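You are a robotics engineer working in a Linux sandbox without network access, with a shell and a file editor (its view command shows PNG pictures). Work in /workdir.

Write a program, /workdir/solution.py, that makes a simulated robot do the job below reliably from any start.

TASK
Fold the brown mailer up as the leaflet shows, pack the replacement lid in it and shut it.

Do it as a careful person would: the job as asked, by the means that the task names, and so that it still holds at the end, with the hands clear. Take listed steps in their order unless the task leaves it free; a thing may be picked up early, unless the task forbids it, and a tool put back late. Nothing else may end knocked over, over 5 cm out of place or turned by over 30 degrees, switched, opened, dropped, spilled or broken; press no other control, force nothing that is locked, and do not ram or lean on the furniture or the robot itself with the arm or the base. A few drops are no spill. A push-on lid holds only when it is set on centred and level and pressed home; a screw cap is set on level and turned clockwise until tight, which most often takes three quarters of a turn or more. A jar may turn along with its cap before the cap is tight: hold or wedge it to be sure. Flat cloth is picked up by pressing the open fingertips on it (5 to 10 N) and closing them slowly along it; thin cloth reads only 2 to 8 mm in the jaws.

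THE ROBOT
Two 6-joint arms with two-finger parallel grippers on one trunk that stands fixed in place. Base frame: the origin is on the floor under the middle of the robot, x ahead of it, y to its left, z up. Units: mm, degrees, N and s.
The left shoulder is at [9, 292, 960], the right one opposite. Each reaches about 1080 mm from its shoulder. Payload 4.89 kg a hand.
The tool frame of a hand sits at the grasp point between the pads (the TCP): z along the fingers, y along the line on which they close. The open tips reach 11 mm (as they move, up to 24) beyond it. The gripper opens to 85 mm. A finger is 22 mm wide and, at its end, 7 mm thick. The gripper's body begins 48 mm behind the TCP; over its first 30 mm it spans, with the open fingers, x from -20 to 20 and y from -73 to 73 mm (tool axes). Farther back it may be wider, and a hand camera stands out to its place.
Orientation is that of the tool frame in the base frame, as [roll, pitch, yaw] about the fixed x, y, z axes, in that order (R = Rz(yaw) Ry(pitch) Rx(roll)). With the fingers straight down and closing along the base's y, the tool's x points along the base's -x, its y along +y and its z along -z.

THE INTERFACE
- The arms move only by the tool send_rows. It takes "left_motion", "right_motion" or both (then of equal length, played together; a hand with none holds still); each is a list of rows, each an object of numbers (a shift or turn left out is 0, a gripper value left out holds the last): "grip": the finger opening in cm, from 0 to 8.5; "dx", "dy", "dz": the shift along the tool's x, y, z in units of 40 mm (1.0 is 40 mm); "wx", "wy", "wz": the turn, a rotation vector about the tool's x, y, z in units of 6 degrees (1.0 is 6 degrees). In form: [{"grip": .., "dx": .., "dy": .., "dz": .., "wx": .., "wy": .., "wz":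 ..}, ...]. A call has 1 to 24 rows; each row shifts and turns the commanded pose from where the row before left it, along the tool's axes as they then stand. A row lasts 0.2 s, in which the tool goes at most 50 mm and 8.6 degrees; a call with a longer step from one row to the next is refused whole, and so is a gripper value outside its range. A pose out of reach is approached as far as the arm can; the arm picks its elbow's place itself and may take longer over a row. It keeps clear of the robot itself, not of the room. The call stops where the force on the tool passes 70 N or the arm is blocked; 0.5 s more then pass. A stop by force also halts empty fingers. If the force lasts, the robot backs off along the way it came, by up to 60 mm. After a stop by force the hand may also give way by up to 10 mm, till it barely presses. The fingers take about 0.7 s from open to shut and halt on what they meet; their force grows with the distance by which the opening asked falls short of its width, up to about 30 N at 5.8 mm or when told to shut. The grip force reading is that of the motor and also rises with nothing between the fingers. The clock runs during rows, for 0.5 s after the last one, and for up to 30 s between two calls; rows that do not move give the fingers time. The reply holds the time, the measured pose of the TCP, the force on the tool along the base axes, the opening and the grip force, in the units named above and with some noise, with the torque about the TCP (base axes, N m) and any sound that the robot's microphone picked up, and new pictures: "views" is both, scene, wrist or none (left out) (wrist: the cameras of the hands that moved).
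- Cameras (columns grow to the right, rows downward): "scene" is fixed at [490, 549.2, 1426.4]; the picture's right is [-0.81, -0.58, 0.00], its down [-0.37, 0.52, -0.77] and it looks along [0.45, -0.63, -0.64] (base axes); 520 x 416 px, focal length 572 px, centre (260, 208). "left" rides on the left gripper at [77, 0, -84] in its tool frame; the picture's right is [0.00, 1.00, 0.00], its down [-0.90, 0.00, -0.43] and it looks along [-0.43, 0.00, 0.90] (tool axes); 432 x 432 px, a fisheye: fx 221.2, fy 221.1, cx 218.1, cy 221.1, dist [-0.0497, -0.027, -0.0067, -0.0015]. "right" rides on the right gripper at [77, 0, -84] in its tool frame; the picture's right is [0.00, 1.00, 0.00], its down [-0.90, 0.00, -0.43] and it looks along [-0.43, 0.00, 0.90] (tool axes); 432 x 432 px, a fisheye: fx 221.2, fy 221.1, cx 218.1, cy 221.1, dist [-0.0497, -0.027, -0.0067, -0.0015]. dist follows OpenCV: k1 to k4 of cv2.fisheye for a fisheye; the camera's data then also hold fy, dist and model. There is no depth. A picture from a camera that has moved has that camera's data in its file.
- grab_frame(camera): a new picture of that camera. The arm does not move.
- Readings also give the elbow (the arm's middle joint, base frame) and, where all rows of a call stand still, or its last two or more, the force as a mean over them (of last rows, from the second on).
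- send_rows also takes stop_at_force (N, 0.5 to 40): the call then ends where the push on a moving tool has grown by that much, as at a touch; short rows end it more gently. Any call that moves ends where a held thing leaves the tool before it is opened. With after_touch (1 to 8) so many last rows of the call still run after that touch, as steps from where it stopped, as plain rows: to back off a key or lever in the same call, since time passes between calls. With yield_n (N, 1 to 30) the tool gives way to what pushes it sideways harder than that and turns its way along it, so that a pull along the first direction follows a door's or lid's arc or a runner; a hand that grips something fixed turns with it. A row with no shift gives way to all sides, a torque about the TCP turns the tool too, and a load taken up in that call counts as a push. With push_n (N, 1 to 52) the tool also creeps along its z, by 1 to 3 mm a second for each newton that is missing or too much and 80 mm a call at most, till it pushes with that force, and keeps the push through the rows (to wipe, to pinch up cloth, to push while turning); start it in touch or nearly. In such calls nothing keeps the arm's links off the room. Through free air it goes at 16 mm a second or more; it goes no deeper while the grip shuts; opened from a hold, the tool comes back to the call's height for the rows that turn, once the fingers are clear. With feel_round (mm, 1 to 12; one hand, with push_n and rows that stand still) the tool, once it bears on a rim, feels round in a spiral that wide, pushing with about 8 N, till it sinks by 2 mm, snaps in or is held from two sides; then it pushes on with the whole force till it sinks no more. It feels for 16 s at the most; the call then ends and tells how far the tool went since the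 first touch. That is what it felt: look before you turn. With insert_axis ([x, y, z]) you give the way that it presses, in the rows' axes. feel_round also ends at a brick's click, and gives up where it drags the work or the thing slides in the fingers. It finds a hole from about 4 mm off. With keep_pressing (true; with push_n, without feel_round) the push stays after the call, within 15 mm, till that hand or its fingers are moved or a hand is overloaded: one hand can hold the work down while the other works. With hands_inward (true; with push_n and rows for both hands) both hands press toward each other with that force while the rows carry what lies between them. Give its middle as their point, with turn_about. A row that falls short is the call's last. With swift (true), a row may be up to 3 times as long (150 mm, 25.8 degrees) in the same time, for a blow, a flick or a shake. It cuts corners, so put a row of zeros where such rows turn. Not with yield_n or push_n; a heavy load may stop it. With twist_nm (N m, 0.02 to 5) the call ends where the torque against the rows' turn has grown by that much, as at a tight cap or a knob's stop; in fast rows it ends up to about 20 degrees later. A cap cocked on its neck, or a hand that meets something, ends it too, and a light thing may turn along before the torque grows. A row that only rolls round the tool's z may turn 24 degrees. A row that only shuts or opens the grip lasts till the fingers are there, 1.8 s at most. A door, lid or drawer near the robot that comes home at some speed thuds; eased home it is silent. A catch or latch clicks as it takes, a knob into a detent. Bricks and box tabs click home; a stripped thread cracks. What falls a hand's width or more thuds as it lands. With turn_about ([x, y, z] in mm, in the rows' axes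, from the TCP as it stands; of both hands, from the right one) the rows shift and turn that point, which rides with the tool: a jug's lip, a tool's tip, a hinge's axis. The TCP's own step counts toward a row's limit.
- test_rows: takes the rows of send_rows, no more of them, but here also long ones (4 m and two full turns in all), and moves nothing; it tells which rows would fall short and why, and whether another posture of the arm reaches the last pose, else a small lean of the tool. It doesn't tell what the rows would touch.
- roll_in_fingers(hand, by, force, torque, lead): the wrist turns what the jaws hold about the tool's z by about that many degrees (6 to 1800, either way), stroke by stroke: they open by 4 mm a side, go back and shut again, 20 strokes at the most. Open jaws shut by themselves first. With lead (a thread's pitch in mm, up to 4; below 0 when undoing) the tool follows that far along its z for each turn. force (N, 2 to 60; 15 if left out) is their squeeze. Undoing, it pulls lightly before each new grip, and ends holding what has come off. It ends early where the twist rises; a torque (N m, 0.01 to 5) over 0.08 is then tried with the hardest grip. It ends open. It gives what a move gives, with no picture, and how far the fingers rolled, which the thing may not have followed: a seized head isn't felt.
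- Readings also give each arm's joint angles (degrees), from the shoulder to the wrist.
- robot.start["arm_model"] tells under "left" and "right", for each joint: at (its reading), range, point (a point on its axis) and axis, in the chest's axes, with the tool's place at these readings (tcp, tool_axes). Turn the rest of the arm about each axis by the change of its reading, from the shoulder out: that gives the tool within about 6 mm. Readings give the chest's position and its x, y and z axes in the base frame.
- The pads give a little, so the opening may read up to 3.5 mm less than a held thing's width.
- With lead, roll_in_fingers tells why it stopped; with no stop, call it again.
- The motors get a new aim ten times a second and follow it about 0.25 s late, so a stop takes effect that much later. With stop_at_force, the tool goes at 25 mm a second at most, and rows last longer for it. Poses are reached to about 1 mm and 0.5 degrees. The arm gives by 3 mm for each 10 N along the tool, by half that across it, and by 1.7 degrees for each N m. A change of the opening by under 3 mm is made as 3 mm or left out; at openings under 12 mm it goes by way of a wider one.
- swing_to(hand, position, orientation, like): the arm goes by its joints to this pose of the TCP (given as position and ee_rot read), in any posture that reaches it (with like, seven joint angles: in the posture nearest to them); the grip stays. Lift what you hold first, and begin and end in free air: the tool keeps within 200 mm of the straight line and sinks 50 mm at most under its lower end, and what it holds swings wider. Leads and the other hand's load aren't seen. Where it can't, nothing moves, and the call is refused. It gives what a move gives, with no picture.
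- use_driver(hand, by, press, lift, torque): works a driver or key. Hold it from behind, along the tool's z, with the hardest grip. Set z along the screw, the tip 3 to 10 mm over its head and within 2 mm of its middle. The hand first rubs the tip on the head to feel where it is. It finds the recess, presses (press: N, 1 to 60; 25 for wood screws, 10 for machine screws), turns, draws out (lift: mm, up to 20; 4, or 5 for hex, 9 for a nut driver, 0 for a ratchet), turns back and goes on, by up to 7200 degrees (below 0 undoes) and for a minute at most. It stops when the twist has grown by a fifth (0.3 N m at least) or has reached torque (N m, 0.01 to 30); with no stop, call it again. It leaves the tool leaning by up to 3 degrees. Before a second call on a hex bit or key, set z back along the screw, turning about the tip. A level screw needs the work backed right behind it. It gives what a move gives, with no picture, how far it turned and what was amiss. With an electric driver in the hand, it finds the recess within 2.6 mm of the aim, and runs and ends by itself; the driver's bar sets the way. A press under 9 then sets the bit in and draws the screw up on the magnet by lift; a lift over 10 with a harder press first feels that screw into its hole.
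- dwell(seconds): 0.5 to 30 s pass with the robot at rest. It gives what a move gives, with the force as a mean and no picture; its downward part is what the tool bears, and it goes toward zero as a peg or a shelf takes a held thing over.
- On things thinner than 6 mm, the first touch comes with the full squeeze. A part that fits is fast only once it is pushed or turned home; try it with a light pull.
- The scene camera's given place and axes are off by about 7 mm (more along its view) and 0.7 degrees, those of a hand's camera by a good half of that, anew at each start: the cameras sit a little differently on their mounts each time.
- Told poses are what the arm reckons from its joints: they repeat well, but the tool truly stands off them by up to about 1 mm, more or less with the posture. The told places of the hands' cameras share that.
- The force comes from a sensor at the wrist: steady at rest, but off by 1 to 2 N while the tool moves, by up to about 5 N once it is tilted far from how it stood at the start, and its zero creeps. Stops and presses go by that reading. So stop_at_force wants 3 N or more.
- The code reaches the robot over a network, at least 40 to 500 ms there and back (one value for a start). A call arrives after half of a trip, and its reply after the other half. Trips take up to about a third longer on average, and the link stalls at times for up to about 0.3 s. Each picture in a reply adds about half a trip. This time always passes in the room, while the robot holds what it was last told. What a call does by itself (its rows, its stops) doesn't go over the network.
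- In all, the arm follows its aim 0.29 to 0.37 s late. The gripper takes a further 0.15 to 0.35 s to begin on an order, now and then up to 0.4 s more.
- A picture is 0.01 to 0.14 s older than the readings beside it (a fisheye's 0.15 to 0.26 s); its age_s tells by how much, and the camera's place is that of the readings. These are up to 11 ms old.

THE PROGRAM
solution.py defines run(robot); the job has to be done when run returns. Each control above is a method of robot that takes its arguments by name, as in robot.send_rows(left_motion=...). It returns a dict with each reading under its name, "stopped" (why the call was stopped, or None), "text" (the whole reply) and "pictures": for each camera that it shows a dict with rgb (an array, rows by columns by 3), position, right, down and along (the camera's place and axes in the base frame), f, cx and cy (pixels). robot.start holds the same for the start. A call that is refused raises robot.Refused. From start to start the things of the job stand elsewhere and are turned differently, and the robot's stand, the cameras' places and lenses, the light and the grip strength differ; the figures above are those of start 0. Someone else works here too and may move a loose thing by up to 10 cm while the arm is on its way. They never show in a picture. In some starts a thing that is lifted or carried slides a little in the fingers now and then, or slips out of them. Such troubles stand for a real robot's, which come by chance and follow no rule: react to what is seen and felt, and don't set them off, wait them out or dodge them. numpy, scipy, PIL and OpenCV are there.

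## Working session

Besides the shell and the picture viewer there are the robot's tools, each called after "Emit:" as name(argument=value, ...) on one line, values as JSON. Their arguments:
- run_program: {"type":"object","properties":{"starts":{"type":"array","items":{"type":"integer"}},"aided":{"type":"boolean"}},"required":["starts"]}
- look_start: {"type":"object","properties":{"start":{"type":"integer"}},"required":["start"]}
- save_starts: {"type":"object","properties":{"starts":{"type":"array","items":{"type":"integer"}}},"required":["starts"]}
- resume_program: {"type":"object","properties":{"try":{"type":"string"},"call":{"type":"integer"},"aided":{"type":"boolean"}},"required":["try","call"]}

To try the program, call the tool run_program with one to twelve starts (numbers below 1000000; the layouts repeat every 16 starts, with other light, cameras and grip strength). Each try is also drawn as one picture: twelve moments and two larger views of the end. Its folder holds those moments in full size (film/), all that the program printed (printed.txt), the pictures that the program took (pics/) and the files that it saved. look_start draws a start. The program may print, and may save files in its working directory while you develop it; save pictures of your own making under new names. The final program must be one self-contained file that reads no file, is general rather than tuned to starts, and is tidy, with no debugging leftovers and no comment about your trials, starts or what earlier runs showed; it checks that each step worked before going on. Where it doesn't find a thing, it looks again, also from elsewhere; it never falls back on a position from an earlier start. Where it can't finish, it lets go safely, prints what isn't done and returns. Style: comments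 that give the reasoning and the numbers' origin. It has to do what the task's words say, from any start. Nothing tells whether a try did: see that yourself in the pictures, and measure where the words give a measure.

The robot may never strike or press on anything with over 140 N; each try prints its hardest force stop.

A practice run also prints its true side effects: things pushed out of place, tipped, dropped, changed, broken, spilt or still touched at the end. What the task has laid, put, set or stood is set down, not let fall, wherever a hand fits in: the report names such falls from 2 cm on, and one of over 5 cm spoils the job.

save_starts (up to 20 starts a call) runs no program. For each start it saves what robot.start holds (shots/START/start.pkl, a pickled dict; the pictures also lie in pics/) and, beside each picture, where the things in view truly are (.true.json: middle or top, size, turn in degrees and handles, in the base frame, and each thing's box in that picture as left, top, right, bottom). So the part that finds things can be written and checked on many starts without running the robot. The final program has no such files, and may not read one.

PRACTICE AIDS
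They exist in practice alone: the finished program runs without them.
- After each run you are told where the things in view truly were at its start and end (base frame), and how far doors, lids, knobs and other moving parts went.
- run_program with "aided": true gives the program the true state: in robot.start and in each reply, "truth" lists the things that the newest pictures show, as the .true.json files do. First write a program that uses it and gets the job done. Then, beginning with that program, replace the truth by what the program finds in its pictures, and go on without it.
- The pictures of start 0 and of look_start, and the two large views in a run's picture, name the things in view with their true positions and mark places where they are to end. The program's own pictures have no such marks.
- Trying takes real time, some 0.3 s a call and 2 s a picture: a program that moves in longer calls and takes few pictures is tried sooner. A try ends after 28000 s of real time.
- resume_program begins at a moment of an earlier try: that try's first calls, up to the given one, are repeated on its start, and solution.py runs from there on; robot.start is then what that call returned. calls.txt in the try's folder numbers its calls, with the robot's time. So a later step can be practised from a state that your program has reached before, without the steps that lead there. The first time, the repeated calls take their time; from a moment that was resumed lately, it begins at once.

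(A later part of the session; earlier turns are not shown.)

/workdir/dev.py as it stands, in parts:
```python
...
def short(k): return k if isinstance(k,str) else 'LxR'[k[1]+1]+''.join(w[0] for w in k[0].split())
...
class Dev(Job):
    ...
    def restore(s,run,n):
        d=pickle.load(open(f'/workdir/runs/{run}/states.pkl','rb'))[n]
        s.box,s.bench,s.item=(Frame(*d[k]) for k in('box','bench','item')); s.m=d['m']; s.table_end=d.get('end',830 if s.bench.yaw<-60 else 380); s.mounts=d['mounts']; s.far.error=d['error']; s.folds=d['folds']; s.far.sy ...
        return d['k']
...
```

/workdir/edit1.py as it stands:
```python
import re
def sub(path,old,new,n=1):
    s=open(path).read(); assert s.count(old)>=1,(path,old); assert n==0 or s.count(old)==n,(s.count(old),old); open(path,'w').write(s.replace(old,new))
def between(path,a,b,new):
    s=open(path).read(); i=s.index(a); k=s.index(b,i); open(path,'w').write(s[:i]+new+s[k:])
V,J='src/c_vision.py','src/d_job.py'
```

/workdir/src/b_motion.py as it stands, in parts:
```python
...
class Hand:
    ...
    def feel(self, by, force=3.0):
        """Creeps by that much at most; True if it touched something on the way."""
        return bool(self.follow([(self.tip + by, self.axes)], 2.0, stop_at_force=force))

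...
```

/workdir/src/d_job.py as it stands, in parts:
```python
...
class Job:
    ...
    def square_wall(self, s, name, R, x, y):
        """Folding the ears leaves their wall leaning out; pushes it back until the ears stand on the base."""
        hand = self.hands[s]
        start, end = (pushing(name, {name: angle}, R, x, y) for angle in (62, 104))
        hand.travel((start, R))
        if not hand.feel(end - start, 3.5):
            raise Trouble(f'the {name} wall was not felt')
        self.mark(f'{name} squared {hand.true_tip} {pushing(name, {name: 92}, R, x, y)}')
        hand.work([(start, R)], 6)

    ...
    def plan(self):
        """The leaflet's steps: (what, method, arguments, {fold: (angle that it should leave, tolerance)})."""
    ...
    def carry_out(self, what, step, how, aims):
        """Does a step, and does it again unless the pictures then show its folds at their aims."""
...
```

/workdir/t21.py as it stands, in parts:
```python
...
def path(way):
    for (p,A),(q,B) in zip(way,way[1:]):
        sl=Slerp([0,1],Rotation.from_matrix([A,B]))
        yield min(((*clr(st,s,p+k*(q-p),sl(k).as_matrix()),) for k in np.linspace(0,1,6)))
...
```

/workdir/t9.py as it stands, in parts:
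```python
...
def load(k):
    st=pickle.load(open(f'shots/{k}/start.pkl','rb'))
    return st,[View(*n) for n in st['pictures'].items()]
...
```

```bash
cd /workdir && python3 - <<'EOF'
import glob,pickle,numpy as np
for d in sorted(glob.glob('runs/120*')+glob.glob('runs/119*')+glob.glob('runs/111*')+glob.glob('runs/110*')+glob.glob('runs/094*')):
    try: D=pickle.load(open(d+'/data.pkl','rb'))
    except Exception: continue
    print(d[5:],' '.join('%.0f'%x['folds'][('top',1)] if ('top',1) in x['fresh'] else '?' for x in D[7:]),'| L',' '.join('%.0f'%x['folds'][('top',-1)] if ('top',-1) in x['fresh'] else '?' for x in D[8:]))
EOF
```

```text
094_start248 94 92 92 92 90 90 90 90 90 | L 93 93 92 92 92 92 92 92
094_start249 94 92 92 92 91 91 91 91 91 | L 94 94 94 94 94 94 94 94
094_start250 93 92 92 92 90 90 90 90 90 | L 94 94 93 93 93 93 93 93
094_start251 90 89 89 89 88 88 88 88 88 88 | L 91 91 91 91 91 91 91 91 91
094_start252 93 92 92 91 90 90 90 90 90 | L 94 94 93 93 93 93 93 93
094_start253 89 88 88 88 87 87 87 87 87 87 | L 93 93 93 92 92 92 92 92 92
094_start254 88 87 87 87 86 86 86 86 86 | L 94 93 93 93 93 93 93 93
094_start255 93 91 91 91 90 90 90 90 90 | L 94 94 94 93 93 93 93 93
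110_start256 93 92 92 92 91 91 91 91 91 | L 94 94 93 93 93 93 93 93
110_start257 94 93 92 92 91 91 91 91 91 | L 94 94 94 94 94 94 94 94
110_start258 94 93 92 92 91 91 91 91 91 | L 94 94 93 93 93 93 93 93
110_start259 93 92 92 92 90 90 90 90 90 | L 93 93 93 93 93 93 93 92
110_start260 92 91 91 91 90 90 90 90 90 | L 94 94 94 94 94 94 94 94
110_start261 93 92 92 92 91 91 91 91 91 | L 95 94 94 94 94 94 94 94
110_start262 94 92 92 92 91 91 91 91 91 91 | L 94 94 94 94 94 94 94 94 94
111_start263 94 92 92 92 91 91 91 91 91 | L 93 93 93 93 93 93 93 93
111_start264 93 92 92 92 90 90 90 90 90 | L 93 93 93 93 93 93 93 93
111_start265 ? ? ? 35 ? | L -0 -0 -0 -0
111_start266 92 91 91 91 90 90 90 90 90 | L 94 94 93 93 93 93 93 93
111_start267 92 90 90 90 88 88 88 88 88 88 88 | L 94 94 94 93 93 93 93 93 93 93
111_start268 94 93 93 93 92 92 92 92 92 | L 94 94 94 94 94 94 94 94
111_start269 90 90 90 90 89 89 89 89 89 | L 93 93 93 93 93 93 93 92
111_start270 87 88 86 86 87 86 86 86 86 | L 91 91 91 91 91 91 91 91
111_start271 93 92 92 92 90 90 90 90 90 | L 94 93 93 93 93 93 93 93
119_start263 93 92 92 92 91 91 91 91 91 91 91 91 | L 94 94 93 93 93 93 93 93 93 93 93
119_start265 94 92 92 92 91 90 90 90 90 90 | L 90 93 93 92 92 92 92 92 92
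119_start272 93 92 91 91 90 90 90 90 90 | L 94 94 94 93 93 93 93 93
119_start274 93 92 92 92 90 90 90 90 90 | L 93 93 93 93 93 93 93 93
119_start275 90 89 89 89 88 87 87 87 87 | L 93 93 93 93 93 93 93 93
119_start276 93 92 92 92 91 91 91 91 91 | L 94 93 93 93 93 93 93 93
119_start285 94 92 92 92 91 91 91 91 91 | L 93 93 93 93 93 93 93 93
120_start273 92 91 91 91 89 89 89 89 89 89 | L 94 94 94 94 94 94 94 94 94
120_start277 91 90 90 90 89 89 89 89 89 | L 93 93 93 93 93 93 93 92
120_start278 93 91 91 91 90 90 90 90 90 | L 94 93 93 93 93 93 93 93
120_start279 94 92 92 92 91 91 91 91 91 | L 94 94 93 93 93 93 93 93
120_start280 88 87 86 86 86 86 86 86 86 | L 93 93 93 93 93 93 92 92
120_start281 93 92 92 92 90 90 90 90 90 | L 94 93 93 93 93 93 93 93
120_start283 94 93 93 93 92 92 92 92 92 | L 94 94 93 93 93 93 93 93
120_start286 92 90 90 90 89 89 89 89 89 | L 94 94 94 93 93 93 93 93
```

```bash
cd /workdir && grep -E "DONE [23] " runs/120_start280/log.txt runs/120_start277/log.txt runs/119_start275/log.txt runs/111_start270/log.txt | cut -c1-220; cat > e.py <<'EOF'
from edit1 import *
sub(J,"        if not hand.feel(end - start, 3.5):\n","        if not hand.feel(end - start, 5.5):  # the crease alone, with the sensor's noise, comes to 3.5 N\n")
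EOF
python3 e.py; n=$(grep "DONE 2 " runs/120_start280/log.txt | cut -d' ' -f1 | tr -d '#'); cat > solution.py <<EOF
import sys; sys.path.insert(0,'/workdir')
from dev import *
def run(robot):
    j=Dev(robot); k=j.restore('120_start280',$n); j.k=k
    for st in j.plan()[:k]: j.aims.update(st[3])
    j.only=('ear done','trouble','squared','pressed')
    for st in j.plan()[3:8]: j.carry_out(*st)
EOF
echo $n
```

```text
runs/120_start280/log.txt:#324 DONE 2 folding the fi | m 0.93 0.91 0.88 0.84 | err [ 0.7  1.2 -0. ] | bench [-0.5  0.3  0.8] | Rfe=88(87) Rbe=94(91) front=81(80) back=77(77)
runs/120_start280/log.txt:#389 DONE 3 folding the ot | m 0.95 0.95 0.93 0.90 | err [ 0.4  1.  -0.2] | bench [-0.7  0.4  0.7] | Lfe=86(88) Lbe=92(92) front=91(91) back=89(89)
runs/120_start277/log.txt:#338 DONE 2 folding the fi | m 0.94 0.93 0.89 0.86 | err [ 1.5 -0.8  0.2] | bench [ 6.4 -2.4  0.6] | Rfe=91(89) Rbe=93(90) front=80(80) back=78(78)
runs/120_start277/log.txt:#411 DONE 3 folding the ot | m 0.93 0.92 0.91 0.87 | err [ 1.5 -0.9  0.3] | bench [ 6.1 -2.8  0. ] | Lfe=86(90) Lbe=90(90) front=91(90) back=90(91)
runs/119_start275/log.txt:#337 DONE 2 folding the fi | m 0.93 0.92 0.89 0.86 | err [-0.2 -1.7 -0.1] | bench [ 6.6 -1.5  1.4] | Rfe=93(91) Rbe=90(90) front=81(80) back=80(80)
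runs/119_start275/log.txt:#416 DONE 3 folding the ot | m 0.95 0.95 0.93 0.90 | err [-0.2 -2.  -0.1] | bench [ 6.5 -2.4  0.9] | Lfe=85(89) Lbe=93(89) front=86(86) back=90(91)
runs/111_start270/log.txt:#311 DONE 2 folding the fi | m 0.91 0.91 0.88 0.84 | err [-1.4 -1.6  0.3] | bench [ 0.9 -1.7  1.8] | Rfe=86(90) Rbe=92(90) front=80(79) back=79(78)
runs/111_start270/log.txt:#380 DONE 3 folding the ot | m 0.95 0.95 0.93 0.89 | err [-0.7 -1.6  0.4] | bench [ 1.3 -2.5  1.6] | Lfe=87(89) Lbe=92(87) front=86(85) back=89(90)
324
```

Emit:
resume_program(try="120_start280", call=324, aided=true)

```text
start 280: the program ran to its end; ended at 1221 s after 305 calls; force stops 0; side effects: none; picture: runs/121_start280/film.png
truly, at the start (base frame, mm): brown mailer middle [469.0, 646.0, 741.0], turned -37.0 degrees; replacement lid middle [594.0, 353.0, 756.0], turned 47.0 degrees; brown mailer inside top [471.0, 649.0, 743.0], turned -37.0 degrees; brown mailer right front ear middle [510.0, 510.0, 741.0], turned to -0.0 degrees (shut 90.0, open 0.0); brown mailer front wall middle [417.0, 578.0, 741.0], turned to 0.0 degrees (shut 90.0, open 0.0); brown mailer right outer wall middle [567.0, 572.0, 741.0], turned to -0.0 degrees (shut 90.0, open 0.0); brown mailer right wall top middle [592.0, 553.0, 741.0], turned to 0.0 degrees (shut 90.0, open 0.0); brown mailer left front ear middle [326.0, 648.0, 741.0], turned to -0.0 degrees (shut 90.0, open 0.0); brown mailer right inner wall middle [618.0, 534.0, 741.0], turned to 0.0 degrees (shut 90.0, open 0.0); brown mailer right back ear middle [611.0, 644.0, 741.0], turned to 0.0 degrees (shut 90.0, open 0.0); brown mailer left outer wall middle [371.0, 720.0, 741.0], turned to -0.0 degrees (shut 90.0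, open 0.0); brown mailer back wall middle [520.0, 714.0, 741.0], turned to -0.0 degrees (shut 90.0, open 0.0); brown mailer left wall top middle [345.0, 739.0, 741.0], turned to 0.0 degrees (shut 90.0, open 0.0); brown mailer left back ear middle [428.0, 782.0, 741.0], turned to 0.0 degrees (shut 90.0, open 0.0); brown mailer left inner wall middle [320.0, 759.0, 741.0], turned to 0.0 degrees (shut 90.0, open 0.0)
truly, at the end (base frame, mm): brown mailer middle [560.0, 326.0, 741.0], turned -45.0 degrees; replacement lid middle [513.0, 724.0, 756.0], turned 45.0 degrees; brown mailer inside top [563.0, 329.0, 743.0], turned -45.0 degrees; brown mailer left lid wing middle [533.0, 446.0, 855.0], turned to 0.0 degrees (shut 90.0, open 0.0); brown mailer tuck flap middle [615.0, 382.0, 933.0], turned to 3.9 degrees (shut 90.0, open 0.0); brown mailer lid middle [607.0, 373.0, 854.0], turned to -8.7 degrees (shut 90.0, open 0.0); brown mailer left wall top middle [496.0, 390.0, 799.0], turned to 93.4 degrees (shut 90.0, open 0.0); brown mailer left outer wall middle [493.0, 392.0, 771.0], turned to 89.5 degrees (shut 90.0, open 0.0); brown mailer left inner wall middle [499.0, 387.0, 771.0], turned to 85.9 degrees (shut 90.0, open 0.0); brown mailer back wall middle [600.0, 367.0, 771.0], turned to 89.2 degrees (shut 90.0, open 0.0); leaflet middle [790.0, 833.0, 873.0], turned -63.0 degrees; brown mailer right lid wing middle [680.0, 301.0, 855.0], turned to 0.0 degrees (shut 90.0, open 0.0); brown mailer front wall middle [520.0, 286.0, 770.0], turned to 89.4 degrees (shut 90.0, open 0.0); brown mailer right wall top middle [624.0, 263.0, 799.0], turned to 91.5 degrees (shut 90.0, open 0.0)
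truly, parts that move: brown mailer right front ear turns from 90 (shut) to 0 (open) degrees: -0 at the start, -48.4 to 147.6 on the way, 89.5 at the end; brown mailer front wall turns from 90 (shut) to 0 (open) degrees: 0 at the start, 0 to 152 on the way, 89.4 at the end; brown mailer right outer wall turns from 90 (shut) to 0 (open) degrees: -0 at the start, -0 to 90.4 on the way, 89.5 at the end; brown mailer right wall top turns from 90 (shut) to 0 (open) degrees: 0 at the start, -0.1 to 99.1 on the way, 91.5 at the end; brown mailer left front ear turns from 90 (shut) to 0 (open) degrees: -0 at the start, -48.4 to 148.2 on the way, 89.5 at the end; brown mailer right inner wall turns from 90 (shut) to 0 (open) degrees: 0 at the start, -0.1 to 109.2 on the way, 87.8 at the end; brown mailer right back ear turns from 90 (shut) to 0 (open) degrees: 0 at the start, -44.5 to 152.4 on the way, 89.5 at the end; brown mailer left outer wall turns from 90 (shut) to 0 (open) degrees: -0 at the start, -0 to 90.4 on the way, 89.5 at the end
```

```bash
cd /workdir && ./lastlog | cut -c1-220; grep -E "DONE [4567] |click" runs/120_start280/log.txt | cut -c1-220; python3 - <<'EOF'
import pickle
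from dev import short
for r in ('120_start280','111_start270','094_start254','119_start275'):
  for x in pickle.load(open(f'runs/{r}/data.pkl','rb'))[3:9]: print(r,' '.join('%s=%.0f'%(short(k),v) for k,v in sorted(x['folds'].items(),key=lambda kv:short(kv[0])) if abs(v)>1.5 and k in x['fresh']))
EOF
```

```text
/workdir/runs/121_start280/
#347 front ear done: off [-0.6 -1.1] 0.1 | Lbe=-22 Lfe=88 Rbe=91 Rfe=87 back=77 front=80 lid=-9 | l F[ 1  0 -2] w0.0 r F[-2  3 31] w0.0
#357 front squared [-74.7 -68.9  43.7] [-74.  -72.3  46.1]: off [-1.1 -0.1] -0.9 | Lbe=-22 Lfe=88 Rbe=91 Rfe=85 back=77 front=91 lid=-9 | l F[ 0 -1 -1] w0.0 r F[-3  4 30] w0.0
#373 back ear done: off [-1.  -0.5] -0.7 | Lbe=89 Lfe=88 Rbe=90 Rfe=85 back=74 front=91 lid=-9 | l F[ 0  1 -2] w0.0 r F[-3  5 31] w0.0
#381 back squared [-39.8  59.7  34.5] [-40.   61.5  36.7]: off [-1.1 -0.6] -0.7 | Lbe=89 Lfe=88 Rbe=90 Rfe=85 back=92 flap=4 front=91 lid=-9 | l F[-2  2 -2] w0.0 r F[-2  2 31] w0.0
#411 DONE 3 folding the ot | m 0.95 0.95 0.93 0.90 | err [ 0.6  1.1 -0. ] | bench [-1.   0.9  0.2] | Lfe=85(88) Lbe=93(89) front=91(91) back=89(89)
#449 DONE 4 raising a side | m 0.95 0.95 0.94 0.95 | err [ 0.6  0.8 -0.1] | bench [-1.3  1.4 -0.5] | Lo=50(50)
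#491 DONE 5 raising a side | m 0.94 0.94 0.94 0.94 | err [ 0.1  1.1 -0.1] | bench [-1.   2.  -0.2] | Ro=51(50)
   TEXT heard: click, click
#534 pressed 2: off [-0.1 -1.8] 0.5 | Lbe=89 Lfe=86 Lo=50 Rbe=90 Rfe=90 Ri=87 Ro=90 Rt=93 back=89 front=89 lid=-9 | l F[-3 -2 17] w0.0 r F[ 0  5 30] w0.0
#555 DONE 6 rolling a side | m 0.91 0.90 0.72 0.73 | err [ 1.2  1.1 -0.2] | bench [0.  2.  0.3] | Ro=90(90) Rt=95(93) Ri=85(87) front=90(89) back=88(89)
   TEXT heard: click, click
#609 pressed 2: off [-1.  -1.5] 0.0 | Lbe=90 Lfe=90 Li=86 Lo=90 Lt=95 Rfe=90 Ri=88 Ro=90 Rt=93 back=89 flap=4 front=89 lid=-9 | l F[ 1 -4 19] w0.0 r F[-2  3  1] w9.5
#629 DONE 7 rolling a side | m 0.88 0.87 0.76 0.70 | err [ 0.4  0.6 -0.1] | bench [-0.6  1.1  0.3] | Lo=89(90) Lt=94(93) Li=85(86) front=90(89) back=88(89)
#423 DONE 4 raising a side | m 0.95 0.95 0.95 0.95 | err [ 0.3  1.  -0.2] | bench [-0.9  1.2  0.1] | Lo=49(49)
#459 DONE 5 raising a side | m 0.94 0.94 0.93 0.93 | err [ 0.4  1.  -0.1] | bench [-0.6  1.3  0.5] | Ro=51(50)
   TEXT heard: click, click
#521 DONE 6 rolling a side | m 0.89 0.90 0.72 0.71 | err [ 0.9  0.9 -0.1] | bench [1.1 0.8 1. ] | Ro=90(90) Rt=95(88) Ri=85(92) front=89(89) back=88(88)
   TEXT heard: click, click
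#595 DONE 7 rolling a side | m 0.87 0.87 0.77 0.69 | err [ 0.5  0.6 -0.2] | bench [ 0.3 -0.9  1.1] | Lo=89(90) Lt=94(93) Li=85(86) front=90(89) back=88(89)
120_start280 Lbe=-22 Lfe=-25 Rbe=91 Rfe=87 back=77 flap=4 front=80 lid=-9
120_start280 Lbe=92 Lfe=88 Rbe=90 Rfe=85 back=89 flap=4 front=91 lid=-9
120_start280 Lbe=91 Lfe=88 Lo=49 Rbe=90 Rfe=85 back=89 flap=4 front=91 lid=-9
120_start280 Lbe=91 Lfe=88 Lo=49 Rbe=90 Rfe=87 Ro=50 back=88 flap=4 front=89 lid=-9
120_start280 Lbe=91 Lfe=86 Lo=48 Rbe=90 Rfe=90 Ri=92 Ro=90 Rt=88 back=88 flap=4 front=89 lid=-9
120_start280 Lbe=90 Lfe=90 Li=86 Lo=90 Lt=93 Rbe=90 Rfe=90 Ri=93 Ro=90 Rt=87 back=89 flap=4 front=89 lid=-9
111_start270 Lbe=-26 Lfe=-18 Rbe=90 Rfe=90 back=78 flap=3 front=79 lid=-10
111_start270 Lbe=87 Lfe=89 Rbe=90 Rfe=80 back=90 flap=3 front=85 lid=-10
111_start270 Lbe=87 Lfe=89 Lo=45 Rbe=90 Rfe=80 back=89 flap=3 front=85 lid=-10
111_start270 Lbe=87 Lfe=82 Lo=44 Rbe=90 Rfe=90 Ro=50 back=89 flap=3 front=85 lid=-10
111_start270 Lbe=87 Lfe=82 Lo=40 Rbe=90 Rfe=90 Ri=92 Ro=90 Rt=87 back=89 flap=3 front=87 lid=-10
111_start270 Lbe=90 Lfe=90 Li=88 Lo=90 Lt=91 Rbe=90 Rfe=90 Ri=93 Ro=90 Rt=88 back=89 flap=3 front=89 lid=-10
094_start254 Lbe=-23 Lfe=-14 Rbe=92 Rfe=89 back=77 flap=3 front=80 lid=-8
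094_start254 Lbe=90 Lfe=85 Rbe=92 Rfe=81 back=89 flap=3 front=82 lid=-8
094_start254 Lbe=90 Lfe=85 Lo=48 Rbe=92 Rfe=81 back=89 flap=3 front=82 lid=-8
094_start254 Lbe=90 Lfe=83 Lo=47 Rbe=92 Rfe=90 Ro=50 back=89 flap=3 front=82 lid=-8
094_start254 Lbe=90 Lfe=81 Lo=36 Rbe=90 Rfe=90 Ri=91 Ro=90 Rt=88 back=89 flap=3 front=87 lid=-8
094_start254 Lbe=90 Lfe=90 Li=86 Lo=90 Lt=94 Rbe=90 Rfe=90 Ri=92 Ro=90 Rt=87 back=89 flap=3 front=89 lid=-8
119_start275 Lbe=-29 Lfe=-22 Rbe=90 Rfe=91 back=80 flap=3 front=80 lid=-11
119_start275 Lbe=89 Lfe=89 Rbe=90 Rfe=82 back=91 flap=3 front=86 lid=-11
119_start275 Lbe=89 Lfe=89 Lo=44 Rbe=90 Rfe=82 back=91 flap=3 front=86 lid=-11
119_start275 Lbe=89 Lfe=83 Lo=44 Rbe=90 Rfe=90 Ro=50 back=91 flap=3 front=86 lid=-11
119_start275 Lbe=89 Lfe=82 Lo=38 Rbe=90 Rfe=90 Ri=89 Ro=90 Rt=90 back=90 flap=3 front=88 lid=-11
119_start275 Lbe=90 Lfe=90 Li=86 Lo=90 Lt=93 Rbe=90 Rfe=90 Ri=90 Ro=90 Rt=89 back=90 flap=3 front=89 lid=-10
```

```bash
cd /workdir && ./build && wc -l my/solution_final.py && sed -n 1,330p my/solution_final.py
```

```text
1646 lines; longest 128
1646 my/solution_final.py
"""Fold a roll-end mailer from its flat blank, pack the replacement lid and shut it.

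Box frame: origin on the table under the middle of the base panel, x to the right,
y from the front wall to the lid, z up.  Units are mm, degrees and N.
"""
import re

import cv2
import numpy as np
from scipy.optimize import least_squares
from scipy.spatial.transform import Rotation

X, Y, Z = np.eye(3)
TABLE = 740.0  # height of the table top


class Trouble(Exception):
    """A step could not be brought to its end."""


def vec(*v):
    return np.array(v, float)


def unit(v):
    return np.asarray(v, float) / np.linalg.norm(v)


def turn(axis, deg):
    return cv2.Rodrigues(unit(axis) * np.radians(deg))[0]


def wrap(deg):
    return (deg + 180.0) % 360.0 - 180.0


def steps(a, b, step):
    """From a to b, both included, in equal steps no longer than step."""
    return np.linspace(a, b, int(np.ceil(abs(b - a) / step)) + 1)


# ---------------------------------------------------------------- the blank

CARD = 3.0  # thickness; the creases turn about its middle
FRONT_Y, BACK_Y, LID_Y, FLAP_Y, FLAP_END = -56.5, 56.5, 114.7, 224.3, 276.0
SIDE_X, EAR_X, WING_X, TOP_X, INNER_X = 93.3, 89.8, 81.8, 151.4, 158.2


def _mirrored(half):
    return half + [(-x, y) for x, y in half[::-1]]


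def _panels():
    """name: (parent, point on the crease, way out from it, convex outline), all as the blank lies flat.

    The outlines were measured on rectified close-ups of the blank.  A side's panels are named (part, +-1).
    """
    p = {
        'base': (None, None, None, _mirrored([(SIDE_X, FRONT_Y), (SIDE_X, BACK_Y)])),
        'front': ('base', (0, FRONT_Y), -Y, _mirrored([(90.5, -114.8), (90.5, FRONT_Y)])),
        'back': ('base', (0, BACK_Y), Y, _mirrored([(90.5, BACK_Y), (90.5, LID_Y)])),
        'lid': ('back', (0, LID_Y), Y, _mirrored([(83.2, LID_Y), (83.2, FLAP_Y)])),
        'flap': ('lid', (0, FLAP_Y), Y, _mirrored([(77.7, FLAP_Y), (77.7, 252), (75.9, 261.2), (70.7, 269),
                                                   (62.9, 274.2), (53.7, FLAP_END)])),
    }
    ear = [(EAR_X, 59), (140.5, 59), (143, 62), (143, 96.6), (118, 111), (EAR_X, 112.5)]
    wing = [(WING_X, 116.3), (95, 120), (106.5, 128), (120, 143.6), (131.6, 163.3), (131.6, 200.6), (WING_X, 218.1)]
    for s in (1, -1):
        def side(outline, f=1):
            return [(s * x, f * y) for x, y in outline]

        def strip(x0, y0, x1, y1):
            return side([(x0, -y0), (x1, -y1), (x1, y1), (x0, y0)])

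        p['front ear', s] = ('front', (s * EAR_X, -86), s * X, side(ear, -1))
        p['back ear', s] = ('back', (s * EAR_X, 86), s * X, side(ear))
        p['wing', s] = ('lid', (s * WING_X, 167), s * X, side(wing))
        p['outer', s] = ('base', (s * SIDE_X, 0), s * X, strip(SIDE_X, 57.7, TOP_X, 57.7))
        p['top', s] = (('outer', s), (s * TOP_X, 0), s * X, strip(TOP_X, 53.6, INNER_X, 53.5))
        p['inner', s] = (('top', s), (s * INNER_X, 0), s * X, strip(INNER_X, 53.5, 214.7, 51))
    return p


PANELS = _panels()


def placed(name, folds):
    """(Q, t) such that Q @ p + t is where the flat blank's point p of that panel is at these fold angles."""
    parent, point, out, _ = PANELS[name]
    if parent is None:
        return np.eye(3), np.zeros(3)
    Q, t = placed(parent, folds)
    own, pivot = turn(np.cross(out, Z), folds.get(name, 0.0)), vec(*point, CARD / 2)
    return Q @ own, Q @ (pivot - own @ pivot) + t


def on_panel(name, folds, x, y, z=CARD / 2):
    Q, t = placed(name, folds)
    return np.stack(np.broadcast_arrays(x, y, z), -1) @ Q.T + t


def depth_in(outline, xy):
    """How far the points lie inside a convex outline; below 0 outside."""
    a = np.asarray(outline, float)
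    edge = np.roll(a, -1, 0) - a
    normal = edge[:, ::-1] * [-1, 1] / np.linalg.norm(edge, axis=1)[:, None]
    normal *= np.sign(normal[0] @ (a.mean(0) - a[0]))
    return (xy @ normal.T - (a * normal).sum(1)).min(-1)


# ---------------------------------------------------------------- the gripper

def tip_length(opening):
    """How far the fingertips stand beyond the TCP: they swing on links of 57 mm."""
    return np.sqrt(57.15 ** 2 - (opening / 2 - 5) ** 2) - 33.3


def finger_points(opening):
    """Points on the long edges of the fingers' last 45 mm, in tool axes from the middle between the tips."""
    back = np.arange(0, 45, 0.5)
    thick = np.interp(back, [0, 5, 8, 38, 48], [6.5, 7, 13, 13, 30])
    wide = np.interp(back, [0, 2, 38, 45], [9.5, 11, 11, 13.5])
    return np.vstack([np.column_stack([sx * wide, sy * (opening / 2 + f * thick), -back])
                      for sx in (-1, 0, 1) for sy in (-1, 1) for f in (0, 1)])


# The open hand as balls (x, y, z, radius): fingers, knuckles, camera and body.
BALLS = np.array([(0, side * y, -back, r) for side in (-1, 1) for y, back, r in ((47, 5, 12), (49, 30, 13), (55, 68, 24))]
                 + [(80, 0, -108, 26), (0, 0, -120, 45), (0, 0, -190, 45), (0, 0, -255, 45)])


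def leaning(lean, toward, camera):
    """Tool axes: fingers down, the hand leant by lean toward that level way, its camera on the side camera."""
    z = -(np.cos(np.radians(lean)) * Z + np.sin(np.radians(lean)) * unit(toward))
    x = unit(camera - z * (camera @ z))
    return np.column_stack([x, np.cross(z, x), z])


def pushing(name, folds, R, x, y):
    """Where the shut tips stand when they are under the point x, y of a panel and the fingers just bear on it."""
    Q, _ = placed(name, folds)
    points = finger_points(0) @ (Q.T @ R).T
    over = depth_in(PANELS[name][3], points[:, :2] + [x, y]) > 0
    return on_panel(name, folds, x, y, -points[over, 2].max())


# ---------------------------------------------------------------- sliding the flat blank

def depth_in_blank(xy):
    return np.max([depth_in(panel[3], xy) for panel in PANELS.values()], 0)


def outline_points(step):
    """Points about step apart on the flat blank's outer edge, and the outward normals there."""
    points, normals = [], []
    for panel in PANELS.values():
        corners = np.array(panel[3], float)
        for a, b in zip(corners, np.roll(corners, -1, 0)):
            n = max(1, round(np.linalg.norm(b - a) / step))
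            out = unit((b - a)[::-1] * [1, -1])
            out *= np.sign(out @ (a - corners.mean(0)))
            for p in a + np.outer((np.arange(n) + 0.5) / n, b - a):
                if depth_in_blank(p + 5 * out) < -1:
                    points.append(p)
                    normals.append(out)
    return np.array(points), np.array(normals)


RIM = outline_points(25)[0]
SHEET = np.mgrid[-219:220:6, -117:280:6].reshape(2, -1).T.astype(float)
SHEET = SHEET[depth_in_blank(SHEET) > -1]
MIDDLE = SHEET.mean(0)  # centre of weight, and so of the table's friction
SPREAD = np.linalg.norm(SHEET - MIDDLE, axis=1).mean()  # friction's mean lever about that centre

# Places on straight edges where a fingertip has room: x, y and the heading of the inward normal (right half).
_EDGES = [(0, FLAP_END, 270), (38, FLAP_END, 270), (108, 208.9, 251), (131.6, 182, 180), (143, 82, 180),
          (190, 52.1, 268), (214.7, 0, 180), (190, -52.1, 92), (143, -82, 180), (72, -114.8, 90), (30, -114.8, 90)]
EDGES = _EDGES + [(-x, y, 180 - a) for x, y, a in _EDGES[1:]]


def heading(deg):
    return np.stack([np.cos(np.radians(deg)), np.sin(np.radians(deg))], -1)


def carried(pose, xy):
    """Points xy of a body at the level pose (x, y, yaw); both broadcast."""
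    c, s = np.moveaxis(heading(pose[..., 2]), -1, 0)
    return np.stack([pose[..., 0] + c * xy[..., 0] - s * xy[..., 1], pose[..., 1] + s * xy[..., 0] + c * xy[..., 1]], -1)


def chained(pose, step):
    return np.concatenate([carried(pose, step), (pose[..., 2] + step[..., 2])[..., None]], -1)


def slide(edge, skew, length):
    """The blank's step when a fingertip that sticks to an edge pushes it that far, skew degrees off the normal.

    Sliding friction lets a body shift along the force and spin by the torque over SPREAD squared.
    """
    lever, force = vec(*edge[:2]) - MIDDLE, heading(edge[2] + skew)
    spin = (lever[0] * force[1] - lever[1] * force[0]) / SPREAD ** 2 + 1e-9
    angle = spin * length / np.linalg.norm(force + spin * vec(-lever[1], lever[0]))
    pivot = MIDDLE + vec(-force[1], force[0]) / spin
    return np.append(pivot - carried(vec(0, 0, np.degrees(angle)), pivot), np.degrees(angle))


# Skews stay well inside the 20 degrees at which a fingertip slips on card.
PUSHES = [(e, k, n) for e in EDGES for k in (-11, 0, 11) for n in (2, 4, 6, 9, 13, 18, 25, 35, 50, 70, 95, 125, 160)]
PUSH_STEPS = np.array([[slide(e, k, n * part) for part in (0.5, 1)] for e, k, n in PUSHES])
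PUSH_POINTS = np.array([e[:2] for e, _, _ in PUSHES], float)


def off_goal(pose):
    """Distance from the working place; along the table's edge it matters least."""
    return np.sqrt((pose[..., 0] / 5) ** 2 + pose[..., 1] ** 2 + (2.7 * pose[..., 2]) ** 2)


def gap_to_blank(pose, point):
    """Distance from a point to the flat blank at each pose."""
    back = np.concatenate([np.zeros_like(pose[..., :2]), -pose[..., 2:]], -1)
    local = carried(back, point - pose[..., :2])
    return np.linalg.norm(local[..., None, :] - RIM, axis=-1).min(-1)


def plan_push(pose, allowed):
    """The first of the up to three pushes that end nearest to the pose (0, 0, 0); allowed(pose) masks PUSHES."""
    best, beam = (np.inf, None), [(pose, None, 0.0)]
    for _ in range(3):
        found = []
        for start, first, spent in beam:
            ends = chained(start, PUSH_STEPS[:, 1])
            # A push is worth about 2 mm, and a tenth of its way goes wrong.
            cost = spent + 2 + 0.02 * np.array([n for _, _, n in PUSHES])
            total = np.where(allowed(start), off_goal(ends) + cost, np.inf)
            for edge in np.split(np.arange(len(PUSHES)), len(EDGES)):
                for i in edge[np.argsort(total[edge])[:3]]:
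                    if np.isfinite(total[i]):
                        found.append((total[i], ends[i], i if first is None else first, cost[i]))
        found.sort(key=lambda f: f[0])
        if found and found[0][0] < best[0]:
            best = (found[0][0], found[0][2])
        beam = [f[1:] for f in found[:60]]
    return best[1]


# ---------------------------------------------------------------- moving the hands

class Frame:
    """A level frame on the table top."""

    def __init__(self, x=0.0, y=0.0, yaw=0.0):
        self.origin, self.yaw, self.axes = vec(x, y, TABLE), float(yaw), turn(Z, yaw)

    def out(self, p):
        return np.asarray(p, float) @ self.axes.T + self.origin

    def into(self, p):
        return (np.asarray(p, float) - self.origin) @ self.axes

    def moved(self, x=0.0, y=0.0, yaw=0.0):
        return Frame(*self.out([x, y, 0])[:2], self.yaw + yaw)


class Hand:
    """One arm.  Its poses are those of the middle between the fingertips, in the job's current box frame."""

    def __init__(self, job, name):
        self.job, self.name = job, name
        self.opening = min(85.0, self.read('gripper_width'))
        self.error = np.zeros(3)  # by how much this arm's told places differ from the other's
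        self.sync()

    def read(self, what):
        return np.array(self.job.readings[f'{self.name}_{what}'], float)

    def measured(self):
        return self.read('position') - self.error, Rotation.from_euler('xyz', self.read('ee_rot'), degrees=True).as_matrix()

    def sync(self):
        """Rows are relative; an unloaded arm is where it was told to be, so its reading renews the bookkeeping."""
        self.aim = self.measured()

    def _in_box(self, pose):
        p, R = pose
        return self.job.box.into(p + R[:, 2] * tip_length(self.opening)), self.job.box.axes.T @ R

    @property
    def tip(self):
        return self._in_box(self.aim)[0]

    @property
    def axes(self):
        return self._in_box(self.aim)[1]

    @property
    def true_tip(self):
        return self._in_box(self.measured())[0]

    @property
    def force(self):
        return self.read('ft_force') @ self.job.box.axes

    def send(self, rows, **options):
        return self.job.note(self.job.robot.send_rows(**{f'{self.name}_motion': rows}, **options))

    def follow(self, way, mm=8.0, deg=4.0, carrying=False, **options):
        """Goes through the (tip, axes[, opening]) of way at mm and deg a row; tells why it stopped, if it did."""
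        box, (p, R), opening = self.job.box, self.aim, self.opening
        rows, after = [], []
        for k, (tip, axes, *grip) in enumerate(way):
            least = 1 + int(abs(grip[0] - opening) ** 0.5 * 0.7) if grip else 1  # rows that the fingers need
            opening = grip[0] if grip else opening
            R_end = box.axes @ axes
            p_end = box.out(tip) - R_end[:, 2] * tip_length(opening)
            spin = Rotation.from_matrix(R.T @ R_end).as_rotvec()
            n = max(least, int(np.ceil(max(np.linalg.norm(p_end - p) / mm, np.degrees(np.linalg.norm(spin)) / deg))))
            shift = (p_end - p) / n
            for _ in range(n):
                row = dict(zip(('dx', 'dy', 'dz', 'wx', 'wy', 'wz'),
                               map(float, [*R.T @ shift / 40, *np.degrees(spin) / n / 6])))
                if grip:
                    row['grip'] = opening / 10
                p, R = p + shift, R @ Rotation.from_rotvec(spin / n).as_matrix()
                rows.append(row)
                after.append(((p, R), opening, k))
        for i in range(0, len(rows), 24):
            reply = self.send(rows[i:i + 24], **options)
            stopped, short = reply['stopped'], re.search(r'out of reach.*?row (\d+)', reply['text'])
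            row = re.search(r'row (\d+)', stopped) if stopped else short
            self.aim, self.opening, k = after[i + int(row.group(1)) - 1 if row else min(i + 24, len(rows)) - 1]
```

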